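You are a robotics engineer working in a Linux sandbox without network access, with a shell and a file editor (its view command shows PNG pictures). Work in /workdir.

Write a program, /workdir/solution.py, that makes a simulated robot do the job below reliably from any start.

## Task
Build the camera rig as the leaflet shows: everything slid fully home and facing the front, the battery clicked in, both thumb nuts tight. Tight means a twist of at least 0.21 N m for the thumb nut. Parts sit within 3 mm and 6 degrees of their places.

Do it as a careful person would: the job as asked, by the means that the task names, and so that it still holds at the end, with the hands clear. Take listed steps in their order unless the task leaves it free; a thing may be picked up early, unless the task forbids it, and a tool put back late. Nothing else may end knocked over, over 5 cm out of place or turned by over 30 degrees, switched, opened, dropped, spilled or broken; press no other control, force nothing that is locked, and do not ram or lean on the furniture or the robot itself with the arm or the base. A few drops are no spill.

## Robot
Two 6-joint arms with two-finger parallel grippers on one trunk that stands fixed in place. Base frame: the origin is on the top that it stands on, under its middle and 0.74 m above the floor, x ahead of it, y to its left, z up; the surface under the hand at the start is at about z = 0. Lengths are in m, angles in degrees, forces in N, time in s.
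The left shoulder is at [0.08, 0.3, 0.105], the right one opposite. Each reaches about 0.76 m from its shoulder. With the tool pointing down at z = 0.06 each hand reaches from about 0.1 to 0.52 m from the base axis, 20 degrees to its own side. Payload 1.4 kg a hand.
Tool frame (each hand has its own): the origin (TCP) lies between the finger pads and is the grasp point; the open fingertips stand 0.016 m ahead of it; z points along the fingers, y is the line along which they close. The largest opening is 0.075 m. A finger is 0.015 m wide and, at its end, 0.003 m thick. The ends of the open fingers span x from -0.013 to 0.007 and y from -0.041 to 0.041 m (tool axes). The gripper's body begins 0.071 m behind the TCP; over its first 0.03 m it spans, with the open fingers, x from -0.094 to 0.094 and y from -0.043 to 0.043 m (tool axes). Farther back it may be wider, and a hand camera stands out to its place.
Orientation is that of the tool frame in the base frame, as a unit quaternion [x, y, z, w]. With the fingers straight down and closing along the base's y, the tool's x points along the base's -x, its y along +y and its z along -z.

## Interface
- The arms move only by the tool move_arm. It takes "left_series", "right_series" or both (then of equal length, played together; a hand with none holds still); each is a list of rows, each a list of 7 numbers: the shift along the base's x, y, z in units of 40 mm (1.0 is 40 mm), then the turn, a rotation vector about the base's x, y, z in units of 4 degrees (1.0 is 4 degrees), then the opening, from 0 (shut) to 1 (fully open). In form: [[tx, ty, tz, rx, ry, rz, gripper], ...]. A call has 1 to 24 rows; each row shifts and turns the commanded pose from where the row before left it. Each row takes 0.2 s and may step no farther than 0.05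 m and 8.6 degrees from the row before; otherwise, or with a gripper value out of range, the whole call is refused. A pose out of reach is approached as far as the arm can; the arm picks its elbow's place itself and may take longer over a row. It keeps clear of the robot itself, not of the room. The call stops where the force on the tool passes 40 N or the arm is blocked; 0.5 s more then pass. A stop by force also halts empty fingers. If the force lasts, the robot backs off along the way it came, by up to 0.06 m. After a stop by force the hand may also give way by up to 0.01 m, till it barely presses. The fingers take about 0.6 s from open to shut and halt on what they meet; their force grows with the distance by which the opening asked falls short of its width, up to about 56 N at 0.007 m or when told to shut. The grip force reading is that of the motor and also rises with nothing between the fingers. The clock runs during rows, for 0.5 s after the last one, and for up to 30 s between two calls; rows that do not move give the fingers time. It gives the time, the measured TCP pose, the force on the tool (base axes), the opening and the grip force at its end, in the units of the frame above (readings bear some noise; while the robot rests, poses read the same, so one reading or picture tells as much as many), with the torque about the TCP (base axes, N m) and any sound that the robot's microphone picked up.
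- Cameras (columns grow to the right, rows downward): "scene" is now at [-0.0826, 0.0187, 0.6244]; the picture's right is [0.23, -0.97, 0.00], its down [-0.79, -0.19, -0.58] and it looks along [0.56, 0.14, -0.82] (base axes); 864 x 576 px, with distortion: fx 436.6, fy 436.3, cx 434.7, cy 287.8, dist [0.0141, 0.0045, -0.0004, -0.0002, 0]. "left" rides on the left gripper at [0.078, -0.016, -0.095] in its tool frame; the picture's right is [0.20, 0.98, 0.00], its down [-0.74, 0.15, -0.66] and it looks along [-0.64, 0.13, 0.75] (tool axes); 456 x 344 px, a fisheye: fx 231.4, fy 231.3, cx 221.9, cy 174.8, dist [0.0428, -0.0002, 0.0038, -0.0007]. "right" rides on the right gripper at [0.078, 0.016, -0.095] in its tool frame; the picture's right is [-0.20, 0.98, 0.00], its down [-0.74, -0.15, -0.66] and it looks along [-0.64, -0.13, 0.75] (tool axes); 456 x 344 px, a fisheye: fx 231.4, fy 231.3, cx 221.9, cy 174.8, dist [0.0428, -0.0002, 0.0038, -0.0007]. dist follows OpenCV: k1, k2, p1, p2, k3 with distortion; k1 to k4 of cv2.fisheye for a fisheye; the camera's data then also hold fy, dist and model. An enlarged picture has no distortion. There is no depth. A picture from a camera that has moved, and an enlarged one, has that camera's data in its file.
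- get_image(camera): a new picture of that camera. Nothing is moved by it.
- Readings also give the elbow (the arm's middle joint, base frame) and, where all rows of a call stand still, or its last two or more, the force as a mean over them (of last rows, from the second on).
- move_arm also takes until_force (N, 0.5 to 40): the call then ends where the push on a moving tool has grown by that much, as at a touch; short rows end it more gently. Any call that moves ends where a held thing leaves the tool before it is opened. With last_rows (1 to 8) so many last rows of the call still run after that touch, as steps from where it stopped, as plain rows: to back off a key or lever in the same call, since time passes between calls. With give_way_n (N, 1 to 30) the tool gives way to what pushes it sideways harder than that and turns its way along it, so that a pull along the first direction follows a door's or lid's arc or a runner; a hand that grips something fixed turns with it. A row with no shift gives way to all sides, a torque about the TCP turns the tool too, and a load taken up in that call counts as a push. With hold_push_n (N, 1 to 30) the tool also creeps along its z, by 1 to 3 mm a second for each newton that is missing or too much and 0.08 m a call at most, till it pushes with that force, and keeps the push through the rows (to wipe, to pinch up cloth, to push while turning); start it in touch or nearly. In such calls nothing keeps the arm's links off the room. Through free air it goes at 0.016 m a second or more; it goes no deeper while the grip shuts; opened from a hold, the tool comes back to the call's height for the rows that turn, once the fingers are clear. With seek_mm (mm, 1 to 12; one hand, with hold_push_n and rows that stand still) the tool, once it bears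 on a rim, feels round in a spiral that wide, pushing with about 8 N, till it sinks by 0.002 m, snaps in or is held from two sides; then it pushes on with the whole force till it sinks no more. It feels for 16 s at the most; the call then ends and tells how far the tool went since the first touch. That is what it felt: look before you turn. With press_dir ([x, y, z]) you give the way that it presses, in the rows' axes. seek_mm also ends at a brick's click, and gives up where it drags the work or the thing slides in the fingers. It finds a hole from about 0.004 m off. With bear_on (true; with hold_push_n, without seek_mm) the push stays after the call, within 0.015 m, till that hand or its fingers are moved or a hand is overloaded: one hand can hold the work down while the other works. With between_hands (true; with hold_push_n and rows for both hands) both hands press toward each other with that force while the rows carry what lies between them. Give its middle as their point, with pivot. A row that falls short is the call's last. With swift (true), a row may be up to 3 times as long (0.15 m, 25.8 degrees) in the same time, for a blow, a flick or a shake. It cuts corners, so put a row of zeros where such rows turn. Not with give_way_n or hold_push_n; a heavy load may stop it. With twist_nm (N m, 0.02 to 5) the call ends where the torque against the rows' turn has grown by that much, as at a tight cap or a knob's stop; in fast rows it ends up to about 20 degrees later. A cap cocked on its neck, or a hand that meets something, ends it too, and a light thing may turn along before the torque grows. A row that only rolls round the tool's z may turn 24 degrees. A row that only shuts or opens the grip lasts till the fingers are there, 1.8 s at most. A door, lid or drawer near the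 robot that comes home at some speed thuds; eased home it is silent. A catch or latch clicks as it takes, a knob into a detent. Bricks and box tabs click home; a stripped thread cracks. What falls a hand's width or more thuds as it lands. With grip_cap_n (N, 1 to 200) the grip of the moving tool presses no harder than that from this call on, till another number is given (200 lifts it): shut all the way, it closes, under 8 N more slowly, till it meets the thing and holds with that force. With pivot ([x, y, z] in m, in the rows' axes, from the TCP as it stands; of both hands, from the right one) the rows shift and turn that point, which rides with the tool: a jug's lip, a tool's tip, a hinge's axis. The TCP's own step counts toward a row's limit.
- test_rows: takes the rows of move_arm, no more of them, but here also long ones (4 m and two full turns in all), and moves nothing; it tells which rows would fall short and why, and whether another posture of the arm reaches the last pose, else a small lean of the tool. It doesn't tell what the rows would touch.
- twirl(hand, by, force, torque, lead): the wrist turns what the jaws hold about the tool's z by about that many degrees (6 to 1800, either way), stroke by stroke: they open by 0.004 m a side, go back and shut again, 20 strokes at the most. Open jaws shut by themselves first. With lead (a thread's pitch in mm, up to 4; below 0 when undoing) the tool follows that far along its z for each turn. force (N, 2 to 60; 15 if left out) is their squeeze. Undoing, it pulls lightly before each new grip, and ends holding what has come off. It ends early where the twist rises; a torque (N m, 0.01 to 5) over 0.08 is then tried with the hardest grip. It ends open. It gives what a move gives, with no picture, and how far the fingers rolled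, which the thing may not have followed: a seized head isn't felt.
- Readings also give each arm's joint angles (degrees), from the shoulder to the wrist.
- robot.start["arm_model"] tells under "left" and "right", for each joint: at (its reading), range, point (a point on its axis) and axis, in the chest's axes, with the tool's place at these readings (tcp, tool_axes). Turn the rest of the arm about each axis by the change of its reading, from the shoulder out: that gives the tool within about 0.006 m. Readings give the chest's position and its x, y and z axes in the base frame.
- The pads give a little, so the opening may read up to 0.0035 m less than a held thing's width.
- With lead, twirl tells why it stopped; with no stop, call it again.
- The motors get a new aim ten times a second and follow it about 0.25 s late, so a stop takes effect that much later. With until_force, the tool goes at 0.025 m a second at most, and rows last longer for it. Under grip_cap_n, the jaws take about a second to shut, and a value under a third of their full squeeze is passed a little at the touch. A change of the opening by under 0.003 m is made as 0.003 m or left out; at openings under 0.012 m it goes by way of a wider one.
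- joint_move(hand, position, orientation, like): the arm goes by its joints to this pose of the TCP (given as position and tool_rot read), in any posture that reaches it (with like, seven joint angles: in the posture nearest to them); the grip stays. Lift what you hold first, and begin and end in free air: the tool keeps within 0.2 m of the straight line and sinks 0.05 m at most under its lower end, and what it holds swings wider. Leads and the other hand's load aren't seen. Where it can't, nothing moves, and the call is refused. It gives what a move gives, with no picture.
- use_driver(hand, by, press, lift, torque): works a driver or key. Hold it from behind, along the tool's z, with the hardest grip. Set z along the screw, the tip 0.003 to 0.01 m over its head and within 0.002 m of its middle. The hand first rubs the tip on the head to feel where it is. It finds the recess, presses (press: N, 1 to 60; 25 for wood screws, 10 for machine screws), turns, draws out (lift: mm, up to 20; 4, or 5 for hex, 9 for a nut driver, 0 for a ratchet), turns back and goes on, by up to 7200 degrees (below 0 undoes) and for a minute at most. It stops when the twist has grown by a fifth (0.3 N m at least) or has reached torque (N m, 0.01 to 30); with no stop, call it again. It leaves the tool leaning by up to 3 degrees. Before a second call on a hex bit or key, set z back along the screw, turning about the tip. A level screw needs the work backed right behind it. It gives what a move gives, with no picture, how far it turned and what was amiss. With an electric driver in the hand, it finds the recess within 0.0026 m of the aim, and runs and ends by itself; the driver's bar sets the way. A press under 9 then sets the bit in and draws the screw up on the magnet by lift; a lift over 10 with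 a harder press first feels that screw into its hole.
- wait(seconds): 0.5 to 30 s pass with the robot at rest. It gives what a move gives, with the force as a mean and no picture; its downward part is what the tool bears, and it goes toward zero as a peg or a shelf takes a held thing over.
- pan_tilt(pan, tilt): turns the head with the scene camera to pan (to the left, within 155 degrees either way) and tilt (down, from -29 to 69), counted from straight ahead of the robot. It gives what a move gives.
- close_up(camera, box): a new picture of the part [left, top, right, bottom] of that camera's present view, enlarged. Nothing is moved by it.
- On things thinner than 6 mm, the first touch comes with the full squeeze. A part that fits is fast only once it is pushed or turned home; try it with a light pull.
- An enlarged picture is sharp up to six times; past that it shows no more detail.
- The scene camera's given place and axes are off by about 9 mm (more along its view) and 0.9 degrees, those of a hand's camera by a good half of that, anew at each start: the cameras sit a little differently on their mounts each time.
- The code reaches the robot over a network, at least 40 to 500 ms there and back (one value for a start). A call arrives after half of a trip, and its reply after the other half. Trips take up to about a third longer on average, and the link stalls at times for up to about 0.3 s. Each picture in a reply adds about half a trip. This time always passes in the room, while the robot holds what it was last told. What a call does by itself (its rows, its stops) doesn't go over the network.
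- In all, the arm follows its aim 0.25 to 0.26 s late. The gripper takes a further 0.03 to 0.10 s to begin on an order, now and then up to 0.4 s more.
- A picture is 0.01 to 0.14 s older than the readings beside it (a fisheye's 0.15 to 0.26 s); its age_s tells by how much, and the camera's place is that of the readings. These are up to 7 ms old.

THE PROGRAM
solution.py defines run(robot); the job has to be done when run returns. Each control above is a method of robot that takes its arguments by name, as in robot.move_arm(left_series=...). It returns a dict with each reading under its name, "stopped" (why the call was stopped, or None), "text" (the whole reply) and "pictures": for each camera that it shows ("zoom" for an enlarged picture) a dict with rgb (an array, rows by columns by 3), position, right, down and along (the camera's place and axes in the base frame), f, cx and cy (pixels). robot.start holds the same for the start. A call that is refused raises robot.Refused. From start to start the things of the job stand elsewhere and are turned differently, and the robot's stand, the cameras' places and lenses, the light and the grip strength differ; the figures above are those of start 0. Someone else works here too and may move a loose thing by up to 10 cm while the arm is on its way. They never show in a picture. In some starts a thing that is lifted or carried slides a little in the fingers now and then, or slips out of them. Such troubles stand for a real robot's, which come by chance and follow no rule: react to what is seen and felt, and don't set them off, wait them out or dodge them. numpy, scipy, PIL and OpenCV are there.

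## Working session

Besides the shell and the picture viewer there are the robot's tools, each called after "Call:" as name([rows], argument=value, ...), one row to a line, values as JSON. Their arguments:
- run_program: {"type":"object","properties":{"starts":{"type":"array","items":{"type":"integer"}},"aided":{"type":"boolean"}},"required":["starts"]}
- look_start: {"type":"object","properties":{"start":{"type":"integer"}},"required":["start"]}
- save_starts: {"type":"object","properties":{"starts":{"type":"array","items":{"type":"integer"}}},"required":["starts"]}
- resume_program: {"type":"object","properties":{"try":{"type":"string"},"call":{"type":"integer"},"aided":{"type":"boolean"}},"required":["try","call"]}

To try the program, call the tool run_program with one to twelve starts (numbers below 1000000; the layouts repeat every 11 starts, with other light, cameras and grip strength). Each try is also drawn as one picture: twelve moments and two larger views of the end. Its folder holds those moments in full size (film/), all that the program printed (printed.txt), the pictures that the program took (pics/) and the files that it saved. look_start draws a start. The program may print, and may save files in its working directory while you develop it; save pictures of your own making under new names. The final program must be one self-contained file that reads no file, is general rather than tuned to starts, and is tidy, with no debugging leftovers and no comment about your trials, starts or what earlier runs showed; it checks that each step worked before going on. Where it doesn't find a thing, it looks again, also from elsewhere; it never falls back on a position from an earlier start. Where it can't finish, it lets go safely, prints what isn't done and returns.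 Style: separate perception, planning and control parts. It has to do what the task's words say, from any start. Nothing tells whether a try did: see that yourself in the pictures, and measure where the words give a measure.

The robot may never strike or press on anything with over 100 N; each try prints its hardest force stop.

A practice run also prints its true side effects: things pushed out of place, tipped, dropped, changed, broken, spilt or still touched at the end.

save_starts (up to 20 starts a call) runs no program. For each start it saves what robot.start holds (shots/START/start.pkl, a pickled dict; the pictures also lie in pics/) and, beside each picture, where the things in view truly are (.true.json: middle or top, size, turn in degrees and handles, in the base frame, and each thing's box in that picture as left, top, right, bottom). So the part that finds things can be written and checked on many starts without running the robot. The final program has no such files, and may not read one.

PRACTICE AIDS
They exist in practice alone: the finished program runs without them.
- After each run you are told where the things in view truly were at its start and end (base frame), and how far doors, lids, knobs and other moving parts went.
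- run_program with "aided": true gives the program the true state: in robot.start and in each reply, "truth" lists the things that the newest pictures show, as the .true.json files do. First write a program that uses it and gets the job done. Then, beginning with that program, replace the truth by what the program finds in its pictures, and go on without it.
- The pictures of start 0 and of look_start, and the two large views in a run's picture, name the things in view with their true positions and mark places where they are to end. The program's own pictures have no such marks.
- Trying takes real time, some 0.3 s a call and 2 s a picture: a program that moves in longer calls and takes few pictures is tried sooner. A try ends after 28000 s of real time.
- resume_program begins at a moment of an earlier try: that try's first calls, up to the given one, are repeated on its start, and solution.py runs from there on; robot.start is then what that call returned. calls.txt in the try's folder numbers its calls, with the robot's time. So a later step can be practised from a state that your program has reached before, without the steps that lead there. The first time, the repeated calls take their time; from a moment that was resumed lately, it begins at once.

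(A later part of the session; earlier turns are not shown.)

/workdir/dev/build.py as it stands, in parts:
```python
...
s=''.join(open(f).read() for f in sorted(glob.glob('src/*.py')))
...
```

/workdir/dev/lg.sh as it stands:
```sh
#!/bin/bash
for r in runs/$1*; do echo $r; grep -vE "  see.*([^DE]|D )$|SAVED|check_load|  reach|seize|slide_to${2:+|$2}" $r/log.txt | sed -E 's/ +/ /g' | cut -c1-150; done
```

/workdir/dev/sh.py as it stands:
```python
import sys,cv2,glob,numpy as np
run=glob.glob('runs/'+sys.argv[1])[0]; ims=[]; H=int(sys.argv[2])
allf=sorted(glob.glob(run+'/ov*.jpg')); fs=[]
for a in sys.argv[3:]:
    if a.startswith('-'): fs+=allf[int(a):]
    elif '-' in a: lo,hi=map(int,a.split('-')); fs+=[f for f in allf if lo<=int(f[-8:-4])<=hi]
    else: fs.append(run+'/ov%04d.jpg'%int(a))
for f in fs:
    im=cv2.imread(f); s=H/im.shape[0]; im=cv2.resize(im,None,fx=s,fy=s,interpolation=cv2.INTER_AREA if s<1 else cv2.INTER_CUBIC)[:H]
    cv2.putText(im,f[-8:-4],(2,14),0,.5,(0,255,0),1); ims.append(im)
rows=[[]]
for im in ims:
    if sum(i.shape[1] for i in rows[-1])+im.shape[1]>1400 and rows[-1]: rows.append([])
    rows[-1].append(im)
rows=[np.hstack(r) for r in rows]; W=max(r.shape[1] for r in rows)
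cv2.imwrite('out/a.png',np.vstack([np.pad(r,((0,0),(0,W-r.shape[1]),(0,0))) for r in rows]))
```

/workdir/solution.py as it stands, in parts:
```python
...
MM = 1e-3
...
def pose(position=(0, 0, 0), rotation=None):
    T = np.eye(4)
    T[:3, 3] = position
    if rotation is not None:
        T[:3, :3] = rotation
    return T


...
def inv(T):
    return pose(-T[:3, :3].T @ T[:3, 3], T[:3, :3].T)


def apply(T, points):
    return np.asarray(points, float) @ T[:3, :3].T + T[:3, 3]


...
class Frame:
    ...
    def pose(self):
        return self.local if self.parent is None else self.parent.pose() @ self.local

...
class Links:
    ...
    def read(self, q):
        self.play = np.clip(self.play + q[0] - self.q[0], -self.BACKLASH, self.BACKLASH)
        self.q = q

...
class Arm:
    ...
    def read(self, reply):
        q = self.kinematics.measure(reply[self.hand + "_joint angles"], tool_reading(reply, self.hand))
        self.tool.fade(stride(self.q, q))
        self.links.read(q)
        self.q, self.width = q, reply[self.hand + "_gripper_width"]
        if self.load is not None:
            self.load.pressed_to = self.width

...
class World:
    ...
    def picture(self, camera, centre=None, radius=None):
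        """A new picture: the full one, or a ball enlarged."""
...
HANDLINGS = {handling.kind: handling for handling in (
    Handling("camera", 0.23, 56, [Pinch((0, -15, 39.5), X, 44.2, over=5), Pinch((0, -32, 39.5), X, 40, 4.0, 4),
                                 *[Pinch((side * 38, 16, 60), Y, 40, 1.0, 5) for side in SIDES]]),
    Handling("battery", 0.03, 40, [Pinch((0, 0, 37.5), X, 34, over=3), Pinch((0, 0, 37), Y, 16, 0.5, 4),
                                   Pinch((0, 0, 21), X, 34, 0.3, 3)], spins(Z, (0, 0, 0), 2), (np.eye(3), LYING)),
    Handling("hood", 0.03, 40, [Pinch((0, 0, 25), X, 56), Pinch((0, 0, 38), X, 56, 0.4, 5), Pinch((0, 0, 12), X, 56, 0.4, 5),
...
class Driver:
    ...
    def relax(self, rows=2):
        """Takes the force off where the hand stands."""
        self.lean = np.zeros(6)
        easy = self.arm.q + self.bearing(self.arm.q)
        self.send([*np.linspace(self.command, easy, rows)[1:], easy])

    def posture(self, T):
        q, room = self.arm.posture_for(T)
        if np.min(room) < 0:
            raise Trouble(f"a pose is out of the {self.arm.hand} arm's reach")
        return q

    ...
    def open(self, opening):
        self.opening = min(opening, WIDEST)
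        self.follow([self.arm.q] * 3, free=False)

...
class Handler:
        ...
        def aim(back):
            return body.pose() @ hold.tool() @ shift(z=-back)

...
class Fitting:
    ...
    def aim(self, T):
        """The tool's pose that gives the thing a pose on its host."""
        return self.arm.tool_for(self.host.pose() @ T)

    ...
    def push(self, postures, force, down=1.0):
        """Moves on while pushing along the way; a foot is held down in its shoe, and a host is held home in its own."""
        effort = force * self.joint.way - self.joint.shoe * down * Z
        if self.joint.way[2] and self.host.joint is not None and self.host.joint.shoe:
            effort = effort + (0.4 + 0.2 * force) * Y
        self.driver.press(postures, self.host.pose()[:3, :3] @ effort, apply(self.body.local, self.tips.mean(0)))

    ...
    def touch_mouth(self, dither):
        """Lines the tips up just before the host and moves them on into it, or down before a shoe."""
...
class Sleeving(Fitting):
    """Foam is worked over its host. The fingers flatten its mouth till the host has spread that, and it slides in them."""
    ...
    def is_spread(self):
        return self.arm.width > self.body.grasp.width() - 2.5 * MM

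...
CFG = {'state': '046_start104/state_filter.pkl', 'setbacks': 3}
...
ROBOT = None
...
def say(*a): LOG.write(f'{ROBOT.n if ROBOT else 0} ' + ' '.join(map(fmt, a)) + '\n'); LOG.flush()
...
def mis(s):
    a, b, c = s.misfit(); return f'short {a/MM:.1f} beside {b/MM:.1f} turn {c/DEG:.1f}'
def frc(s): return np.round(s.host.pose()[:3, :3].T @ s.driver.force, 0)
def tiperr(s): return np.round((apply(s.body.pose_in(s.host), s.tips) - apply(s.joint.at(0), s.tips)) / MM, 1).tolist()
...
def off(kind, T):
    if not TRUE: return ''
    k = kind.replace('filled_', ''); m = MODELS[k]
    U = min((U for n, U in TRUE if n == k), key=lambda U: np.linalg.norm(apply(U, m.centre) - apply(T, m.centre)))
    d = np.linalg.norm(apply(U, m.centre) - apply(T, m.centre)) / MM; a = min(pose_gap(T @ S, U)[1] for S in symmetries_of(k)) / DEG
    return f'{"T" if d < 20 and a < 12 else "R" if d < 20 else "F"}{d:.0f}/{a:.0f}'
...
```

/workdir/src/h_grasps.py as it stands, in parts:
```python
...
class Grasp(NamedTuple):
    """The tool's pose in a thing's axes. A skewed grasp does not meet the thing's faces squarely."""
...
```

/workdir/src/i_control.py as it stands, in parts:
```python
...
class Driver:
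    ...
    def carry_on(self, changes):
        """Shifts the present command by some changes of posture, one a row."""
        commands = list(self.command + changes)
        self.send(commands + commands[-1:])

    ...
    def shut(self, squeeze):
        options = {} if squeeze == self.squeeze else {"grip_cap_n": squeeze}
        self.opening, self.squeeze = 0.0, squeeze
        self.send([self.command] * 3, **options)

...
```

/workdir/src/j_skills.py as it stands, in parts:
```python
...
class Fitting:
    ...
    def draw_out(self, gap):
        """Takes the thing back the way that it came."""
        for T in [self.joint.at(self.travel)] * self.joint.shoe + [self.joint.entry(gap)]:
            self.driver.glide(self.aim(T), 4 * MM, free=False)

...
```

View /workdir/out/a.png

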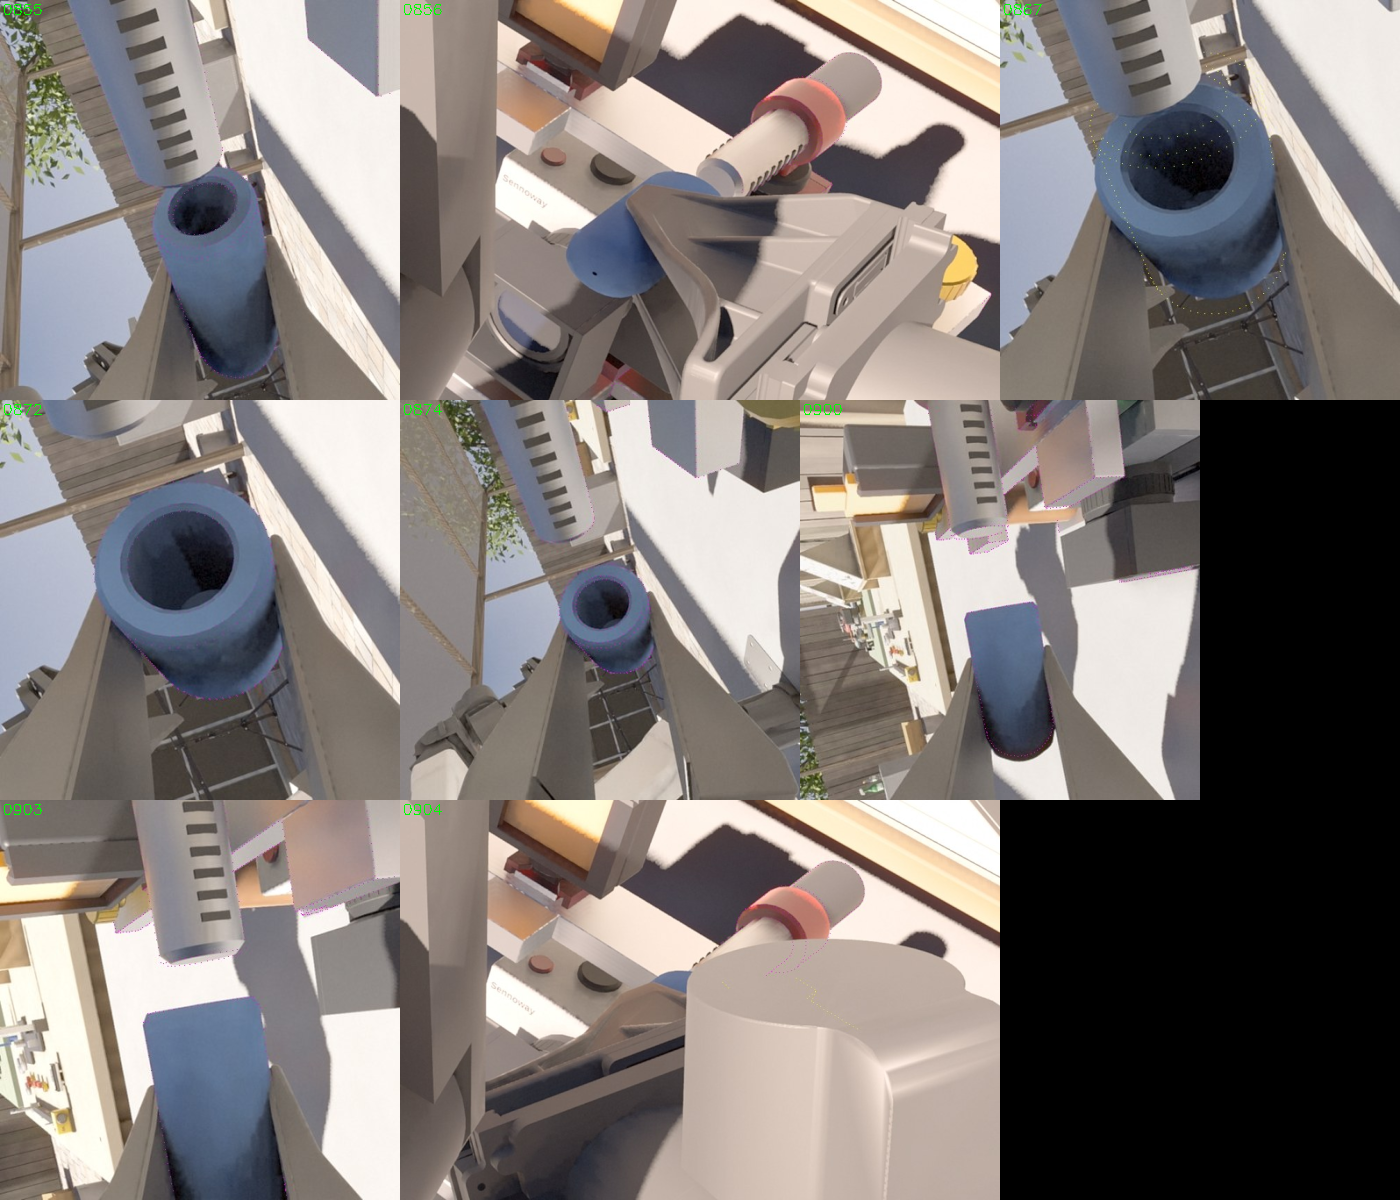

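```bash
cd /workdir && cat dev/build.py dev/m10.py | head -30; cat > dev/m15.py <<'EOF'
exec(open('/workdir/dev/m10.py').read())
HANDLINGS['windshield'].squeeze = CFG.get('cap', 25)
def shot(s):
    v = s.world.picture(s.arm.camera, apply(s.host.pose(), np.array([0, -.042, .034])), 0.025)
    cv2.imwrite(f'ov{ROBOT.n:04d}.jpg', (255 * (v.rgb[:, :, ::-1] / 255.) ** .6).astype('u1'), [1, 88])
def tell(s, *t): shot(s); say(*t, tiperr(s), mis(s), frc(s), f'w {s.arm.width/MM:.1f}', ROBOT.last.get(s.arm.hand + '_grasp_force'))
def at(s, depth, T=np.eye(4), off=(0, 0)):
    tip = pose(s.tips[0]); return s.driver.posture(s.aim(pose(np.array([off[0], 0, off[1]]) * MM) @ s.joint.at(s.travel - depth * MM) @ tip @ T @ inv(tip)))
def closing(s): return s.body.local[:3, :3].T @ Y
def ramp(s):
    for f in (2, 3, 4, 5, 6, 7, 8, 10):
        s.push([at(s, 1)] * 3, f); tell(s, 'push', f)
        if s.is_spread(): return
def enter(s):
    s.touch_mouth((0, 0)); tell(s, 'touch')
    globals()[CFG['exp']](s)
    s.driver.relax(); tell(s, 'relaxed')
    raise Stop
Sleeving.enter = enter
EOF
sed -i 's/^exec(open(.\/workdir\/dev\/m10.py.).read())$//' dev/m15.py; cat dev/m10.py dev/m15.py > dev/mx.py; python3 dev/build.py dev/mx.py state=046_start104/state_filter.pkl setbacks=0 exp=ramp && tail -5 solution.py
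```

```text
import sys,glob,json
main=sys.argv[1]; cfg=dict(a.split('=',1) for a in sys.argv[2:])
for k,v in cfg.items():
    try: cfg[k]=eval(v)
    except Exception: pass
s=''.join(open(f).read() for f in sorted(glob.glob('src/*.py')))
s+='\nCFG = '+repr(cfg)+'\nLAYOUTS = '+repr(json.load(open('dev/layouts.json')))+'\n'+open('dev/hooks.py').read()+open(main).read()
compile(s,'solution.py','exec'); open('solution.py','w').write(s)
class Stop(BaseException): pass
_fit = Job.fit
def _f(s, joint, tol):
    if s.fitting is None and (s.done or ['start'])[-1] not in s.__dict__.setdefault('saved', []):
        s.saved.append((s.done or ['start'])[-1]); save(s, s.saved[-1])
        if CFG.get('until') == s.saved[-1]: raise Stop
    say('=====', joint.name, f'cpu {time.process_time():.0f}', time.strftime('%H:%M:%S'))
    if s.world.setbacks > CFG.get('setbacks', 99): raise Stop
    _fit(s, joint, tol)
Job.fit = _f
def run(robot):
    global ROBOT
    ROBOT = Counted(robot)
    if 'state' in CFG: job = load('/workdir/runs/' + CFG['state'])
    else:
        if robot.start.get('truth'): TRUE.extend(layout_of(robot))
        job = Job(ROBOT)
    JOB.append(job)
    try:
        if 'state' in CFG: job.scout.start = lambda: None
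        if CFG.get('until') == 'found':
            job.persist(job.scout.start, 1); job.persist(lambda: job.scout.find_missing(8), 1); say('END', [f'{b.kind[:4]} {off(b.kind, b.pose())} c{b.certainty:.0f}' for b in job.world.known()], 'MISSING', [b.kind for b in job.world.missing()])
    s.touch_mouth((0, 0)); tell(s, 'touch')
    globals()[CFG['exp']](s)
    s.driver.relax(); tell(s, 'relaxed')
    raise Stop
Sleeving.enter = enter
```

Call:
resume_program(try="046_start104", call=832)

```text
start 104: the program ran to its end; ended at 1676 s after 50 calls; force stops 0; side effects: vr muff is still touched; picture: runs/061_start104/film.png
truly, at the start (base frame, m): rig stand middle [0.427, 0.301, 0.082], turned -89.0 degrees; compact camera middle [0.453, 0.545, 0.035], turned -3.0 degrees; lens hood middle [0.278, 0.607, 0.025], turned -20.0 degrees; wooden grip middle [0.416, 0.763, 0.048], turned 52.0 degrees; wooden grip middle [0.181, 0.18, 0.048], turned 27.0 degrees; top bar middle [0.202, 0.373, 0.009], turned -82.0 degrees; camera light middle [0.465, 0.039, 0.03], turned 14.0 degrees; colour filter middle [0.382, 0.075, 0.034], turned -85.0 degrees; shotgun microphone middle [0.317, 0.048, 0.024], turned 13.0 degrees; foam windshield middle [0.483, -0.107, 0.015], turned 158.0 degrees; camera battery middle [0.356, 0.533, 0.008], turned 6.0 degrees; thumb nut middle [0.411, 0.463, 0.008], turned -126.0 degrees; thumb nut middle [0.292, 0.268, 0.008], turned 46.0 degrees; filter holder middle [0.382, 0.075, 0.011], turned -85.0 degrees
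truly, at the end (base frame, m): rig stand middle [0.427, 0.301, 0.082], turned -89.0 degrees; compact camera middle [0.415, 0.301, 0.075], turned -89.0 degrees; lens hood middle [0.379, 0.301, 0.079], turned -89.0 degrees; wooden grip middle [0.434, 0.197, 0.087], turned -73.0 degrees; wooden grip middle [0.431, 0.407, 0.087], turned 17.0 degrees; top bar middle [0.421, 0.302, 0.144], turned -89.0 degrees; camera light middle [0.43, 0.348, 0.177], turned -89.0 degrees; colour filter middle [0.423, 0.348, 0.195], turned -89.0 degrees; shotgun microphone middle [0.427, 0.258, 0.171], turned -91.0 degrees; foam windshield middle [0.36, 0.262, 0.18], turned -87.0 degrees; camera battery middle [0.433, 0.274, 0.104], turned 91.0 degrees; thumb nut middle [0.431, 0.406, 0.154], turned -24.0 degrees; thumb nut middle [0.434, 0.196, 0.154], turned -89.0 degrees; filter holder middle [0.38, 0.077, 0.011], turned -85.0 degrees; rig leaflet middle [0.664, 0.3, 0.273], turned -90.0 degrees
```

```bash
cd /workdir && dev/lg.sh 061 | cut -c1-200; python3 dev/sh.py '061*' 330 -9
```

```text
runs/061_start104
832 ===== windshield cpu 0 12:21:20
832 plan_leg windshield r(0, -2, 15.5)5deg cost 5.7 seat
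837 overlook True
856 approach [[1.4, -49.2, 1.2]] doubt [0.6 0.5 0.4 0.4 0.8 0.4]
862 home_in 0.30
864 touch [[-2.1, -37.6, 1.0]] short 37.6 beside 2.1 turn 0.5 [ 4. -4. -1.] w 19.8 None
866 push 2 [[0.8, -33.3, 0.8]] short 33.3 beside 0.5 turn 1.6 [-3. -0. -1.] w 19.8 None
868 push 3 [[1.1, -32.7, 1.1]] short 32.7 beside 0.7 turn 2.0 [-0. -3. -2.] w 19.8 None
870 push 4 [[1.3, -32.1, 0.7]] short 32.1 beside 0.5 turn 2.2 [ 1. -5. -3.] w 19.8 None
872 push 5 [[1.5, -31.5, 0.7]] short 31.5 beside 0.6 turn 2.3 [ 0. -7. -1.] w 19.8 None
874 push 6 [[1.8, -30.0, 0.6]] short 30.0 beside 0.6 turn 2.9 [-3. -5. -0.] w 19.8 None
876 push 7 [[2.3, -30.0, 0.4]] short 30.0 beside 1.0 turn 3.0 [-2. -7. -1.] w 19.8 None
878 push 8 [[3.0, -26.6, 1.3]] short 26.5 beside 1.4 turn 4.2 [-3. -6. 0.] w 19.8 None
880 push 10 [[6.5, -15.3, 6.0]] short 15.1 beside 5.5 turn 8.1 [-3. -8. -2.] w 19.8 None
882 relaxed [[0.4, -32.3, -0.4]] short 32.3 beside 1.7 turn 3.8 [ 1. -2. -1.] w 19.8 None
882 FINISHED ['camera', 'battery', 'hood', 'left grip', 'right grip', 'top bar', 'left nut', 'right nut', 'light', 'microphone', 'filter'] cpu 4 12:22
```

View /workdir/out/a.png

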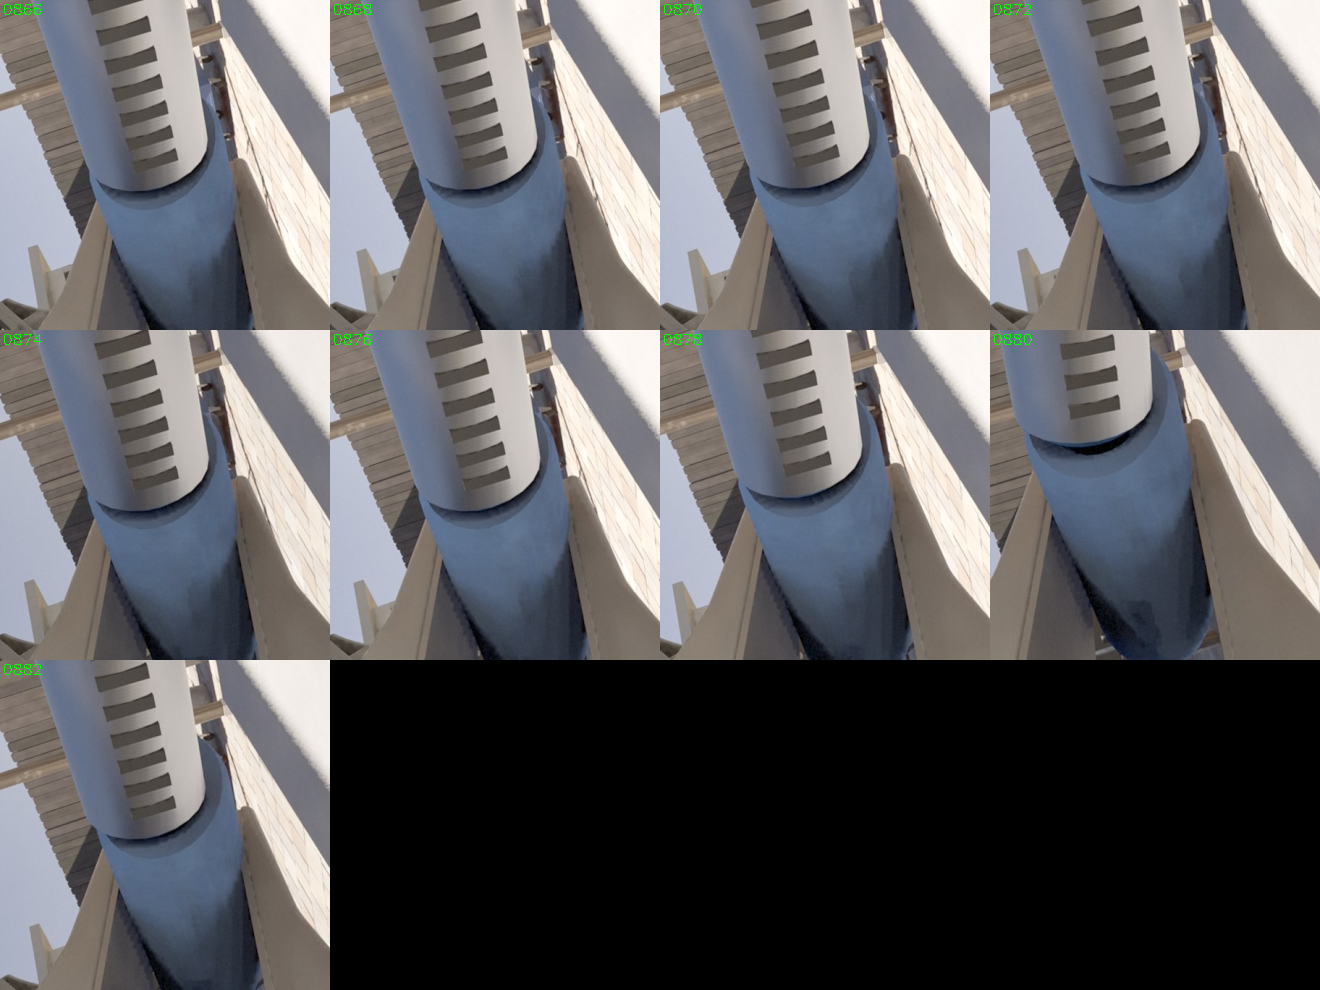

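```bash
cd /workdir && cat >> dev/m15.py <<'EOF'
Grasp.fills = lambda s, o: True
def ease(s):
    s.draw_out(3 * MM); tell(s, 'out')
    for w in CFG['widths']:
        s.driver.opening = w * MM; s.driver.carry_on(np.zeros((5, 6))); say('grip', ROBOT.last[s.arm.hand + '_grasp_force']); tell(s, 'open', w)
    s.touch_mouth((0, 0)); say('grip', ROBOT.last[s.arm.hand + '_grasp_force']); tell(s, 'touch')
    s.push([at(s, 6)] * 2, 1); tell(s, 'push')
    s.driver.shut(25); tell(s, 'shut')
EOF
cat dev/m10.py dev/m15.py > dev/mx.py; python3 dev/build.py dev/mx.py state=046_start104/state_filter.pkl setbacks=0 exp=ease cap=13 'widths=[26,29.5]'
```

```text
(no output)
```

Call:
resume_program(try="046_start104", call=832)

```text
start 104: the program ran to its end; ended at 1682 s after 47 calls; force stops 0; side effects: vr muff is still touched; picture: runs/062_start104/film.png
truly, at the start (base frame, m): rig stand middle [0.427, 0.301, 0.082], turned -89.0 degrees; compact camera middle [0.453, 0.545, 0.035], turned -3.0 degrees; lens hood middle [0.278, 0.607, 0.025], turned -20.0 degrees; wooden grip middle [0.416, 0.763, 0.048], turned 52.0 degrees; wooden grip middle [0.181, 0.18, 0.048], turned 27.0 degrees; top bar middle [0.202, 0.373, 0.009], turned -82.0 degrees; camera light middle [0.465, 0.039, 0.03], turned 14.0 degrees; colour filter middle [0.382, 0.075, 0.034], turned -85.0 degrees; shotgun microphone middle [0.317, 0.048, 0.024], turned 13.0 degrees; foam windshield middle [0.483, -0.107, 0.015], turned 158.0 degrees; camera battery middle [0.356, 0.533, 0.008], turned 6.0 degrees; thumb nut middle [0.411, 0.463, 0.008], turned -126.0 degrees; thumb nut middle [0.292, 0.268, 0.008], turned 46.0 degrees; filter holder middle [0.382, 0.075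, 0.011], turned -85.0 degrees
truly, at the end (base frame, m): rig stand middle [0.427, 0.301, 0.082], turned -89.0 degrees; compact camera middle [0.415, 0.301, 0.075], turned -89.0 degrees; lens hood middle [0.379, 0.301, 0.079], turned -89.0 degrees; wooden grip middle [0.434, 0.197, 0.087], turned -73.0 degrees; wooden grip middle [0.431, 0.407, 0.087], turned 17.0 degrees; top bar middle [0.421, 0.302, 0.144], turned -89.0 degrees; camera light middle [0.43, 0.348, 0.177], turned -89.0 degrees; colour filter middle [0.423, 0.348, 0.195], turned -89.0 degrees; shotgun microphone middle [0.427, 0.257, 0.171], turned -90.0 degrees; foam windshield middle [0.371, 0.258, 0.182], turned -89.0 degrees; camera battery middle [0.433, 0.274, 0.104], turned 91.0 degrees; thumb nut middle [0.431, 0.407, 0.154], turned -24.0 degrees; thumb nut middle [0.434, 0.197, 0.154], turned -89.0 degrees; filter holder middle [0.38, 0.077, 0.011], turned -85.0 degrees; rig leaflet middle [0.664, 0.3, 0.273], turned -90.0 degrees
Setback: the right arm was stopped: stopped in row 4 (right hand): the held thing left the tool; the commanded pose is now the measured one.
```

```bash
cd /workdir && dev/lg.sh 062 | cut -c1-200; python3 dev/sh.py '062*' 330 -8
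```

```text
runs/062_start104
832 ===== windshield cpu 0 12:24:40
832 plan_leg windshield r(0, -2, 15.5)5deg cost 5.7 seat
837 overlook True
856 approach [[1.6, -49.5, -0.0]] doubt [0.6 0.5 0.4 0.4 0.9 0.4]
864 home_in 0.65
866 touch [[-1.8, -38.3, 0.6]] short 38.3 beside 1.5 turn 0.8 [ 3. -4. -0.] w 22.8 None
868 out [[-0.1, -41.3, -5.0]] short 41.3 beside 4.9 turn 0.2 [-4. 2. 0.] w 22.8 None
869 grip 2.9
870 open 26 [[-0.2, -41.5, -5.0]] short 41.5 beside 4.9 turn 0.2 [-3. 2. -0.] w 26.4 None
871 grip 3.2
872 open 29.5 [[-0.2, -41.7, -4.9]] short 41.7 beside 4.9 turn 0.2 [-2. 3. -0.] w 30.0 None
876 home_in 0.24
877 grip 2.5
878 touch [[-1.9, -37.1, 0.9]] short 37.1 beside 2.0 turn 0.5 [ 4. -3. -0.] w 29.8 None
879 TROUBLE the right arm was stopped: stopped in row 4 (right hand): the held thing left the tool; the commanded pose is now the measured one
879 SEND from [53.0, 34.0, 87.0, -14.0, 43.0, -100.0] to [53.0, 34.0, 88.0, -15.0, 41.0, -100.0] 4 at [53.0, 33.0, 88.0, -14.0, 41.0, -100.0] [-0.1 0.
879 ===== windshield cpu 4 12:26:16
879 FINISHED ['camera', 'battery', 'hood', 'left grip', 'right grip', 'top bar', 'left nut', 'right nut', 'light', 'microphone', 'filter'] cpu 4 12:26
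```

View /workdir/out/a.png

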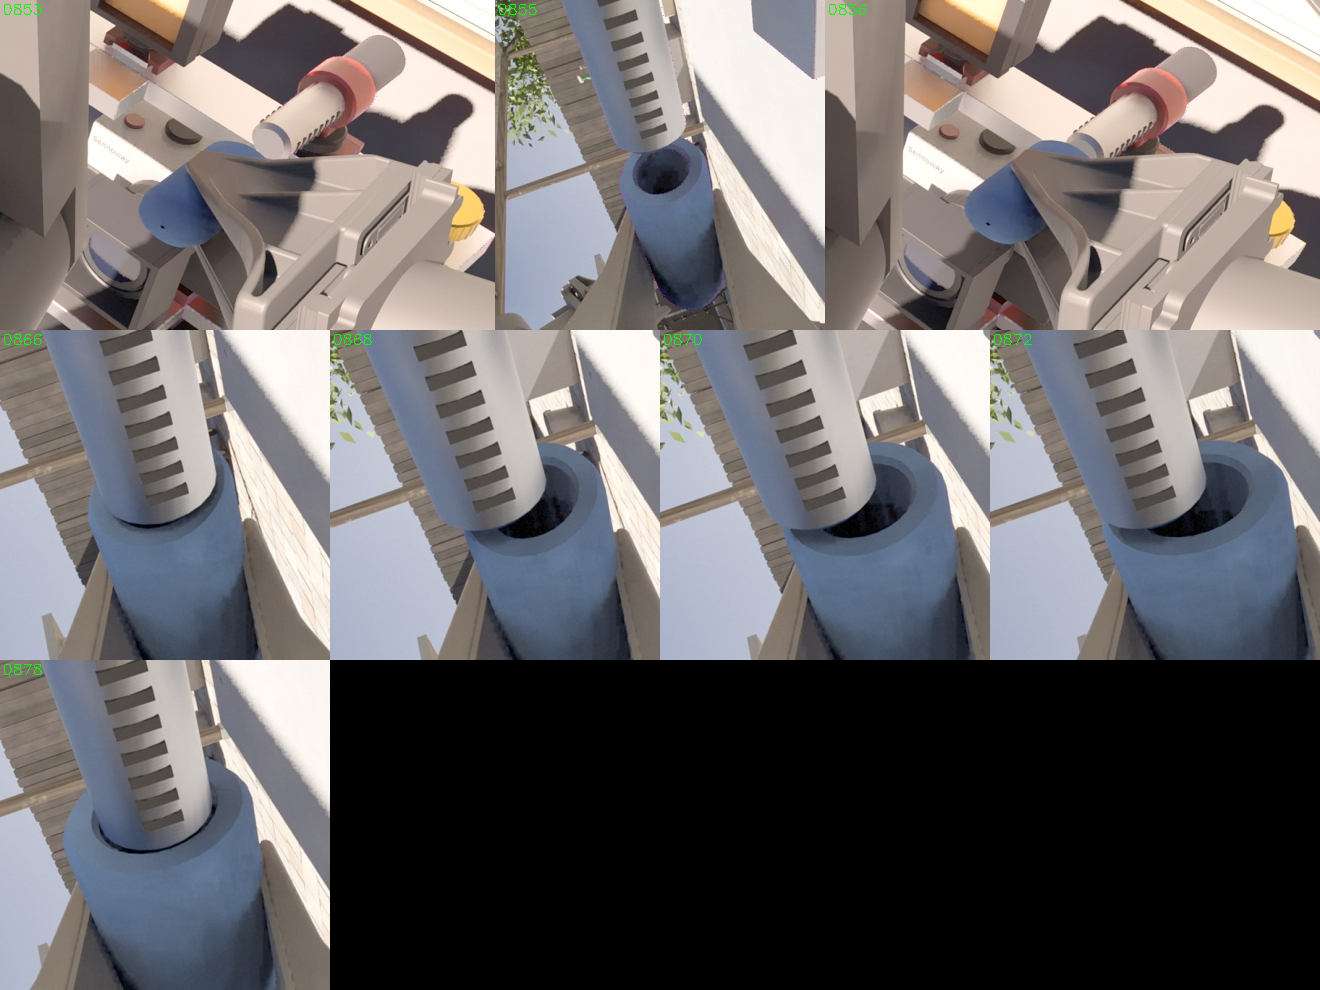

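```bash
cd /workdir && sed -n 1,110p src/h_grasps.py | cut -c1-170; grep -n "soft\|squash" src/*.py | cut -c1-200
```

```text
# =====================================================================================
# Planning: grasps, and the way from where a thing lies to where it belongs
# =====================================================================================

class Pinch(NamedTuple):
    """Two opposite spots of a thing (mm): their middle, their line and distance, and how far the tips pass them."""
    centre: tuple
    axis: np.ndarray
    width: float
    cost: float = 0.0
    over: float = 7.0
    soft: bool = False

    def contact(self):
        """The middle of the pinch in the tool's axes."""
        return np.array([1.75 - 0.45 * self.over, 0, 16 - self.over]) * MM

    def opening(self):
        return min(WIDEST, (self.width + 24) * MM)

    def tool(self, angle, side, skew=np.eye(3)):
        y = side * self.axis
        z = rot(self.axis * angle * DEG) @ unit(np.cross(self.axis, Z if abs(self.axis[2]) < 0.9 else X))
        return pose(np.array(self.centre) * MM, skew @ np.column_stack([np.cross(y, z), y, z])) @ pose(-self.contact())


class Grasp(NamedTuple):
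    """The tool's pose in a thing's axes. A skewed grasp does not meet the thing's faces squarely."""
    tool: np.ndarray
    pinch: Pinch
    cost: float
    skewed: bool = False

    def pads(self):
        return self.tool @ pose(self.pinch.contact())

    def width(self):
        return self.pinch.width * MM

    def fills(self, opening):
        """Whether fingers that are shut to this opening have the thing between them."""
        give = 0.55 * self.width() if self.pinch.soft else min(8 * MM, 0.7 * self.width())
        return self.width() - give < opening < self.width() + 5 * MM


HAND_VIEW = unit(np.array([-0.6, 0, 0.8]))


def spins(axis, centre, count):
    centre = pose(np.array(centre) * MM)
    return np.array([centre @ turn(axis, 2 * math.pi * i / count) @ inv(centre) for i in range(count)])


def finger_points(opening, step=3 * MM):
    return np.vstack([finger.skin(step).reshape(-1, 3) + side * opening / 2 * Y for side, finger in zip(SIDES, FINGERS)])


class Handling:
    """How one kind of thing is taken: its mass, its squeeze, its symmetries, and how it may be put down."""

    def __init__(self, kind, mass, squeeze, pinches, symmetries=np.eye(4)[None], rests=(np.eye(3),)):
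        self.kind, self.model, self.mass, self.squeeze = kind, MODELS[kind], mass, squeeze
        self.pinches, self.symmetries, self.rests = pinches, symmetries, rests
        self.round = unit(rotvec(symmetries[1, :3, :3])) if len(symmetries) > 2 else np.zeros(3)
        self._square = None

    def clears(self, T, points, gap):
        points = apply(T, points)
        points = points[self.model.box_distance(points) < gap * MM]
        return not len(points) or self.model.distance(points).min() > gap * MM

    def admits(self, pinch):
        """A test whether only the pads touch the thing in a grasp, and nothing does on the way in."""
        closed, opened = finger_points((pinch.width + 3) * MM), finger_points(pinch.opening())
        opened = np.vstack([opened - back * Z for back in (0, 0.012, 0.025)])
        palms = np.vstack([palm.skin(14 * MM) for palm in PALMS.values()]).reshape(-1, 3)
        return lambda square, T: self.clears(square, closed, 0.7) and self.clears(T, opened, 2) and self.clears(T, palms, 6)

    def foreshortening(self, T):
        """The cost of the hand's camera seeing a round thing end on."""
        return 12 * max(0.0, abs(self.round @ T[:3, :3] @ HAND_VIEW) - 0.6)

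    def square_grasps(self):
        if self._square is None:
            self._square = []
            for pinch in self.pinches:
                admits, step = self.admits(pinch), 5 if len(self.pinches) == 1 else 10
                tools = [pinch.tool(angle, side) for angle in range(0, 360, step) for side in SIDES]
                self._square += [Grasp(T, pinch, pinch.cost + pinch.soft * self.foreshortening(T)) for T in tools if admits(T, T)]
        return self._square

    def awkward_grasps(self, arms, T):
        """Skewed and in-between grasps that reach the thing at this pose."""
        found = []
        for pinch in self.pinches:
            admits, skews = self.admits(pinch), (0,) if self.round.any() else (0, -8, 8, -16, 16, -24, 24)
            choices = list(itertools.product(range(0, 360, 5), SIDES, skews))
            tools = np.array([pinch.tool(angle, side, rot(T[2, :3] * skew * DEG)) for angle, side, skew in choices])
            room = np.max([arm.posture_for(T @ self.symmetries[:, None] @ tools, True)[1].max(0) for arm in arms], axis=0)
            found += [Grasp(tool, pinch, pinch.cost + abs(skew) / 12, abs(skew) > 10)
                      for tool, (angle, side, skew), fits in zip(tools, choices, room > 2.5 * DEG)
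                      if fits and admits(pinch.tool(angle, side), tool)]
        return found


LYING = rot(90 * DEG * X)
HANDLINGS = {handling.kind: handling for handling in (
    Handling("camera", 0.23, 56, [Pinch((0, -15, 39.5), X, 44.2, over=5), Pinch((0, -32, 39.5), X, 40, 4.0, 4),
src/e_belief.py:208:        if self.grasp is None or not self.grasp.pinch.soft:
src/h_grasps.py:14:    soft: bool = False
src/h_grasps.py:44:        give = 0.55 * self.width() if self.pinch.soft else min(8 * MM, 0.7 * self.width())
src/h_grasps.py:91:                self._square += [Grasp(T, pinch, pinch.cost + pinch.soft * self.foreshortening(T)) for T in tools if admits(T, T)]
src/h_grasps.py:129:    Handling("windshield", 0.005, 13, [Pinch((0, -2, 15.5), X, 31, over=10, soft=True)], spins(Y, (0, 0, 15.5), 24)))}
src/i_control.py:4:# Control: moving a soft arm with friction in its joints
```

```bash
cd /workdir && cat src/f_world.py | cut -c1-170
```

```text
# =====================================================================================
# Perception: the arms, the cameras and the things, kept up to date by looking
# =====================================================================================

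WIDEST = 0.075
BERTH = 0.02
NOWHERE = shift(z=-2)
INVENTORY = ("stand", "easel", "holder", "filter", "camera", "battery", "hood", "grip", "grip", "bar", "nut", "nut",
             "light", "microphone", "windshield")


def tool_reading(reply, hand):
    return pose(reply[hand + "_position"], Rotation.from_quat(reply[hand + "_tool_rot"]).as_matrix())


class Camera(Frame):
    """A camera on its mount; `wide` is a full picture of it, which tells its lens."""

    def __init__(self, belief, name, parent, local, deviations, wide):
        super().__init__(belief, parent, local, deviations)
        self.name, self.wide = name, wide

    def pixels(self, points):
        return self.wide.project(apply(inv(self.pose()), points))

    def sees(self, point, border=10):
        return apply(inv(self.pose()), point)[2] > 0.03 and bool(self.wide.shows(self.pixels(point), border))

    def window(self, centre, radius):
        """The box in the full picture round a ball, or None if that takes about the whole picture."""
        size = self.wide.size
        pixels = self.pixels(centre + radius * np.vstack([self.pose()[:3, :2].T, -self.pose()[:3, :2].T]))
        shape = size / size[1] if self.name == "scene" else np.ones(2)
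        half = max((np.ptp(pixels, axis=0) / shape).max(), size[1] / 7) * shape / 2
        if half[1] > 0.42 * size[1]:
            return None
        middle = np.clip((pixels.min(0) + pixels.max(0)) / 2, half + 1, size - half - 1)
        return [int(round(v)) for v in (*(middle - half), *(middle + half))]


class Arm:
    """What is known of one arm. Its readings place the TCP best in the middle of its field, pointing down."""

    ZEROED_AT = np.array([0, 25, 75, 80, 0, 0]) * DEG

    def __init__(self, belief, hand, start):
        self.hand, self.kinematics = hand, Kinematics(hand, start["arm_model"][hand])
        reading = tool_reading(start, hand)
        self.q, self.width, self.load = self.kinematics.solve(reading)[0], start[hand + "_gripper_width"], None
        self.links = Links(belief, self.kinematics, self.ZEROED_AT)
        self.tool = Slack(belief, self.links)
        self.tool.expect(None, self.kinematics.tool(self.ZEROED_AT), spread_of(2.5, 90))
        self.links.read(self.q)
        wide = View(start["pictures"][hand], hand)
        self.camera = Camera(belief, hand, self.tool, inv(reading) @ wide.given, spread_of(np.array([4, 4, 7]), 0.35), wide)

    def read(self, reply):
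        q = self.kinematics.measure(reply[self.hand + "_joint angles"], tool_reading(reply, self.hand))
        self.tool.fade(stride(self.q, q))
        self.links.read(q)
        self.q, self.width = q, reply[self.hand + "_gripper_width"]
        if self.load is not None:
            self.load.pressed_to = self.width

    def true_tool(self, q):
        """Where the tool truly is at these readings."""
        return self.links.footing() @ self.kinematics.tool(q + self.links.bends(q)) @ self.tool.local

    def posture_for(self, T, rough=False):
        """The readings at which the tool truly has this pose, and their room to the joints' ends."""
        q, room = self.kinematics.solve(inv(self.links.footing()) @ T @ inv(self.tool.local))
        q = q - (self.links.errors[:6] if rough else self.links.bends(q))
        return q, np.minimum(room, np.minimum(q - self.kinematics.low, self.kinematics.high - q).min(-1))

    def tool_for(self, T):
        """The tool's pose that gives the load this pose."""
        return T @ inv(self.load.local)

    def folded(self, swing=110):
        """The posture in which the arm is drawn in, swung so many degrees to its own side."""
        return np.array([-self.kinematics.sign * swing, -25, 100, 75, 0, 0]) * DEG

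    def hand_pieces(self, width):
        """Fingers and palm in the tool's axes."""
        return [(finger, shift(y=side * width / 2)) for side, finger in zip(SIDES, FINGERS)] + [(PALMS[self.hand], np.eye(4))]

    def link_piece(self, q, berth=0.0):
        rods = [Drum(a / MM, b / MM, (radius + berth) / MM, WHITE, drawn=False)
                for (a, b), radius in zip(self.kinematics.limbs(q), Kinematics.LIMB_RADII)]
        return Model(rods), inv(self.kinematics.tool(q))

    def fingers(self):
        return self.hand_pieces(self.width)[:2]

    def pieces(self, berth=0.0):
        return self.hand_pieces(self.width) + [self.link_piece(self.q, berth)]


class Sighting:
    """How well a frame's models fit one picture, and what that tells of its pose."""

    def __init__(self, world, view, camera, frame, pieces, leeway=0.0):
        self.camera, self.seen = camera, frame.pose_in(camera)
        belief, eye = world.belief, camera.pose()
        corners = np.vstack([apply(local, model.corners) for model, local in pieces])
        centre, radius = corners.mean(0), np.linalg.norm(np.ptp(corners, axis=0)) / 2
        self.floor, self.leeway = scatter(spread_of(0.3, 0.3 * MM / radius / DEG), pose(centre)), leeway
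        slopes = frame.slopes(camera)
        prior = slopes @ belief.covariance @ slopes.T + self.floor + leeway
        follow = belief.covariance @ slopes.T @ np.linalg.inv(prior)
        stray = 2.5 * math.sqrt(np.trace(prior[:3, :3]))
        others = [(other.pose(), other.slopes(None) @ follow, parts)
                  for other, parts in world.in_line(camera, frame, apply(frame.pose(), centre), radius + stray)]
        eye_follows = camera.slopes(None) @ follow

        def place(x):
            moved = eye @ twist_pose(eye_follows @ x)
            own = moved @ self.seen @ twist_pose(x)
            poses = [own @ local for _, local in pieces]
            for T, follows, parts in others:
                T = T @ twist_pose(follows @ x)
                poses += [T @ local for _, local in parts]
            return [moved], poses

        models = [model for model, _ in pieces + [part for *_, parts in others for part in parts]]
        fit = Fit([view], models, range(len(pieces)), place, prior).run(searches=1 + (stray > 3 * MM) + (stray > 0.02))
        self.fit, self.score, self.length = fit, fit.score, sum(fit.length.values())
        self.shown = self.length > min(0.03, 1.5 * radius)
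        self.good = self.shown and self.score > 0.5
        self.evidence = (self.score - 0.65) * self.length / (6 * MM)
        sharpness = np.linalg.inv(fit.covariance)
        self.information, self.pull = sharpness - fit.prior, sharpness @ fit.x

    def beats(self, other):
        """Whether this fit, which had more leeway, is clearly the better one."""
        return self.good and self.score > max(0.7, other.score + 0.06 + 0.008 / self.length) and self.length > 0.6 * other.length

    def believe(self, frame):
        frame.belief.covariance[frame.slots, frame.slots] += self.leeway
        blur = np.linalg.inv(np.eye(6) + self.information @ self.floor)
        frame.belief.update(frame, self.camera, self.seen, blur @ self.information, blur @ self.pull)


class World:
    """Everything on the table."""

    def __init__(self, robot):
        self.robot, self.belief, self.setbacks = robot, Belief(), 0
        self.arms = [Arm(self.belief, hand, robot.start) for hand in HANDS]
        self.bodies = [Body(self.belief, kind, NOWHERE, np.zeros(6)) for kind in INVENTORY]
        self.on_table, self.mistakes = [arm.kinematics.base[:2] for arm in self.arms], []
        wide = View(robot.start["pictures"]["scene"], "scene")
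        self.neck = Frame(self.belief, None, wide.given, spread_of(0.3, 0.04))
        self.scene = Camera(self.belief, "scene", self.neck, np.eye(4), spread_of(np.array([6, 6, 12]), 0.7), wide)
        self.plates = Body(self.belief, "plates", np.eye(4), spread_of(0.3, 0.03))

    @property
    def wall(self):
        """A plane just behind the easel, past which no arm goes."""
        easel = self.the("easel")
        T = easel.pose() if easel.was_seen() else flat_pose(0.8, 0, -math.pi / 2)
        return np.append(-T[:3, 1], T[:3, 1] @ T[:3, 3] + 0.2)

    def the(self, kind):
        return next(body for body in self.bodies if body.kind == kind)

    def known(self):
        return [body for body in self.bodies if not body.astray]

    def missing(self):
        return [body for body in self.bodies if body.astray]

    def lose(self, body):
        """Marks a thing as missed, and forgets a place that was never borne out; the filter and its holder go together."""
        pair = self.the("filter"), self.the("holder")
        together = body in pair and not pair[0].tumbled and np.linalg.norm(pair[0].centre() - pair[1].centre()) < 0.04
        mistaken = (pair[1] if together else body).found_from is not None
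        for missed in pair if together else [body]:
            missed.astray, missed.found_from = True, None
            if mistaken:
                self.mistakes.append((missed.kind, missed.centre()))
                missed.place(None, NOWHERE, np.zeros(6))

    def read(self, reply):
        for arm in self.arms:
            arm.read(reply)

    def loose(self):
        return [body for body in self.known() if body.kind in HANDLINGS and body.parent is None]

    def other(self, arm):
        return next(other for other in self.arms if other is not arm)

    def things(self, without=()):
        return [(POLE, np.eye(4))] + [(body.model, body.pose()) for body in self.bodies if body not in without]

    def obstacles(self, arm, without=()):
        """Models and poses of all that an arm has to keep off."""
        other = self.other(arm)
        return self.things([arm.load, *without]) + [(model, other.tool.pose() @ local) for model, local in other.pieces(BERTH)]

    def obstacles_when_parked(self, arm, without):
        """The same once the other arm is folded away."""
        other = self.other(arm)
        model, local = other.link_piece(other.folded(), BERTH + 0.01)
        return self.things(without) + [(model, other.true_tool(other.folded()) @ local)]

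    def family(self, body):
        """A thing and all that it is fitted on, from the stand up."""
        return (self.family(body.parent) if body.parent in self.bodies else []) + [body]

    def in_view(self, camera):
        """The frames, with their pieces, that a camera may show."""
        groups = [(body, body.pieces()) for body in self.known()]
        groups += [(self.plates, [(POLE, np.eye(4))])] * (camera is not self.scene)
        return groups + [(arm.tool, arm.fingers() if camera is arm.camera else arm.pieces()) for arm in self.arms]

    def screens(self, camera, without=None):
        """Models and poses of all that may hide something from a camera."""
        return [(model, frame.pose() @ local) for frame, pieces in self.in_view(camera) if frame is not without
                for model, local in pieces]

    def in_line(self, camera, frame, centre, radius):
        """The frames, with their pieces, that a camera sees before or behind a ball."""
        eye = camera.pose()[:3, 3]

        def cone(point, size):
            return unit(point - eye), math.asin(min(1.0, size / np.linalg.norm(point - eye)))

        axis, angle = cone(centre, radius)
        for other, pieces in self.in_view(camera):
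            cones = [cone(apply(other.pose() @ local, model.centre), model.radius) for model, local in pieces]
            near = [piece for piece, (way, width) in zip(pieces, cones)
                    if width > 1.5 or math.acos(np.clip(way @ axis, -1, 1)) < angle + width]
            if near and other is not frame:
                yield other, near

    def turn_head(self, pan, tilt):
        self.read(self.robot.pan_tilt(pan=float(np.clip(pan, -150, 150)), tilt=float(np.clip(tilt, -25, 68))))
        self.scene.wide = self.picture(self.scene)
        self.neck.place(None, self.scene.wide.given, spread_of(0.3, 0.04))
        return self.scene.wide

    def face(self, point):
        way = point - self.scene.pose()[:3, 3]
        return self.turn_head(math.atan2(point[1], point[0]) / DEG, math.atan2(-way[2], math.hypot(*way[:2])) / DEG)

    def picture(self, camera, centre=None, radius=None):
        """A new picture: the full one, or a ball enlarged."""
        if camera is self.scene and centre is not None and not camera.sees(centre, 70):
            self.face(centre)
        window = None if centre is None else camera.window(centre, radius)
        if window is None:
            return View(self.robot.get_image(camera=camera.name)["pictures"][camera.name], camera.name)
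        return View(self.robot.close_up(camera=camera.name, box=window)["pictures"]["zoom"], camera.name)

    def best_sighting(self, view, camera, body):
        """Fits a thing to a picture; where it does not fit well, it may have moved a little."""
        best = Sighting(self, view, camera, body, body.pieces())
        for factor, enough in ((1.0, 1.0 if body.grasp is None else 1.2), (6.0, 0.75)):
            if best.shown and best.score < enough:
                wider = Sighting(self, view, camera, body, body.pieces(), factor * body.play())
                best = wider if wider.beats(best) else best
        return best

    def observe(self, view, camera, body):
        sighting = self.best_sighting(view, camera, body)
        if sighting.good:
            sighting.believe(body)
        return sighting

    def look(self, camera, bodies, centre=None, radius=None):
        """Takes one picture and refines these bodies by it, one after the other."""
        view = self.picture(camera, centre, radius)
        return {body: self.observe(view, camera, body) for body in bodies}

    def look_at(self, camera, body, along=()):
        stray = 2.5 * math.sqrt(np.linalg.eigvalsh(body.doubt(camera)[:3, :3])[-1])
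        return self.look(camera, [body, *along], body.centre(), body.model.radius + stray + 8 * MM)[body]

    def find_mount(self, arm):
        """Learns where a hand's camera sits from the open fingers that it shows."""
        view = self.picture(arm.camera, apply(arm.tool.pose(), [-0.005, 0, 0]), 0.058)
        sighting = Sighting(self, view, arm.camera, arm.tool, arm.fingers())
        if sighting.good:
            sighting.believe(arm.tool)
        return sighting.good
```

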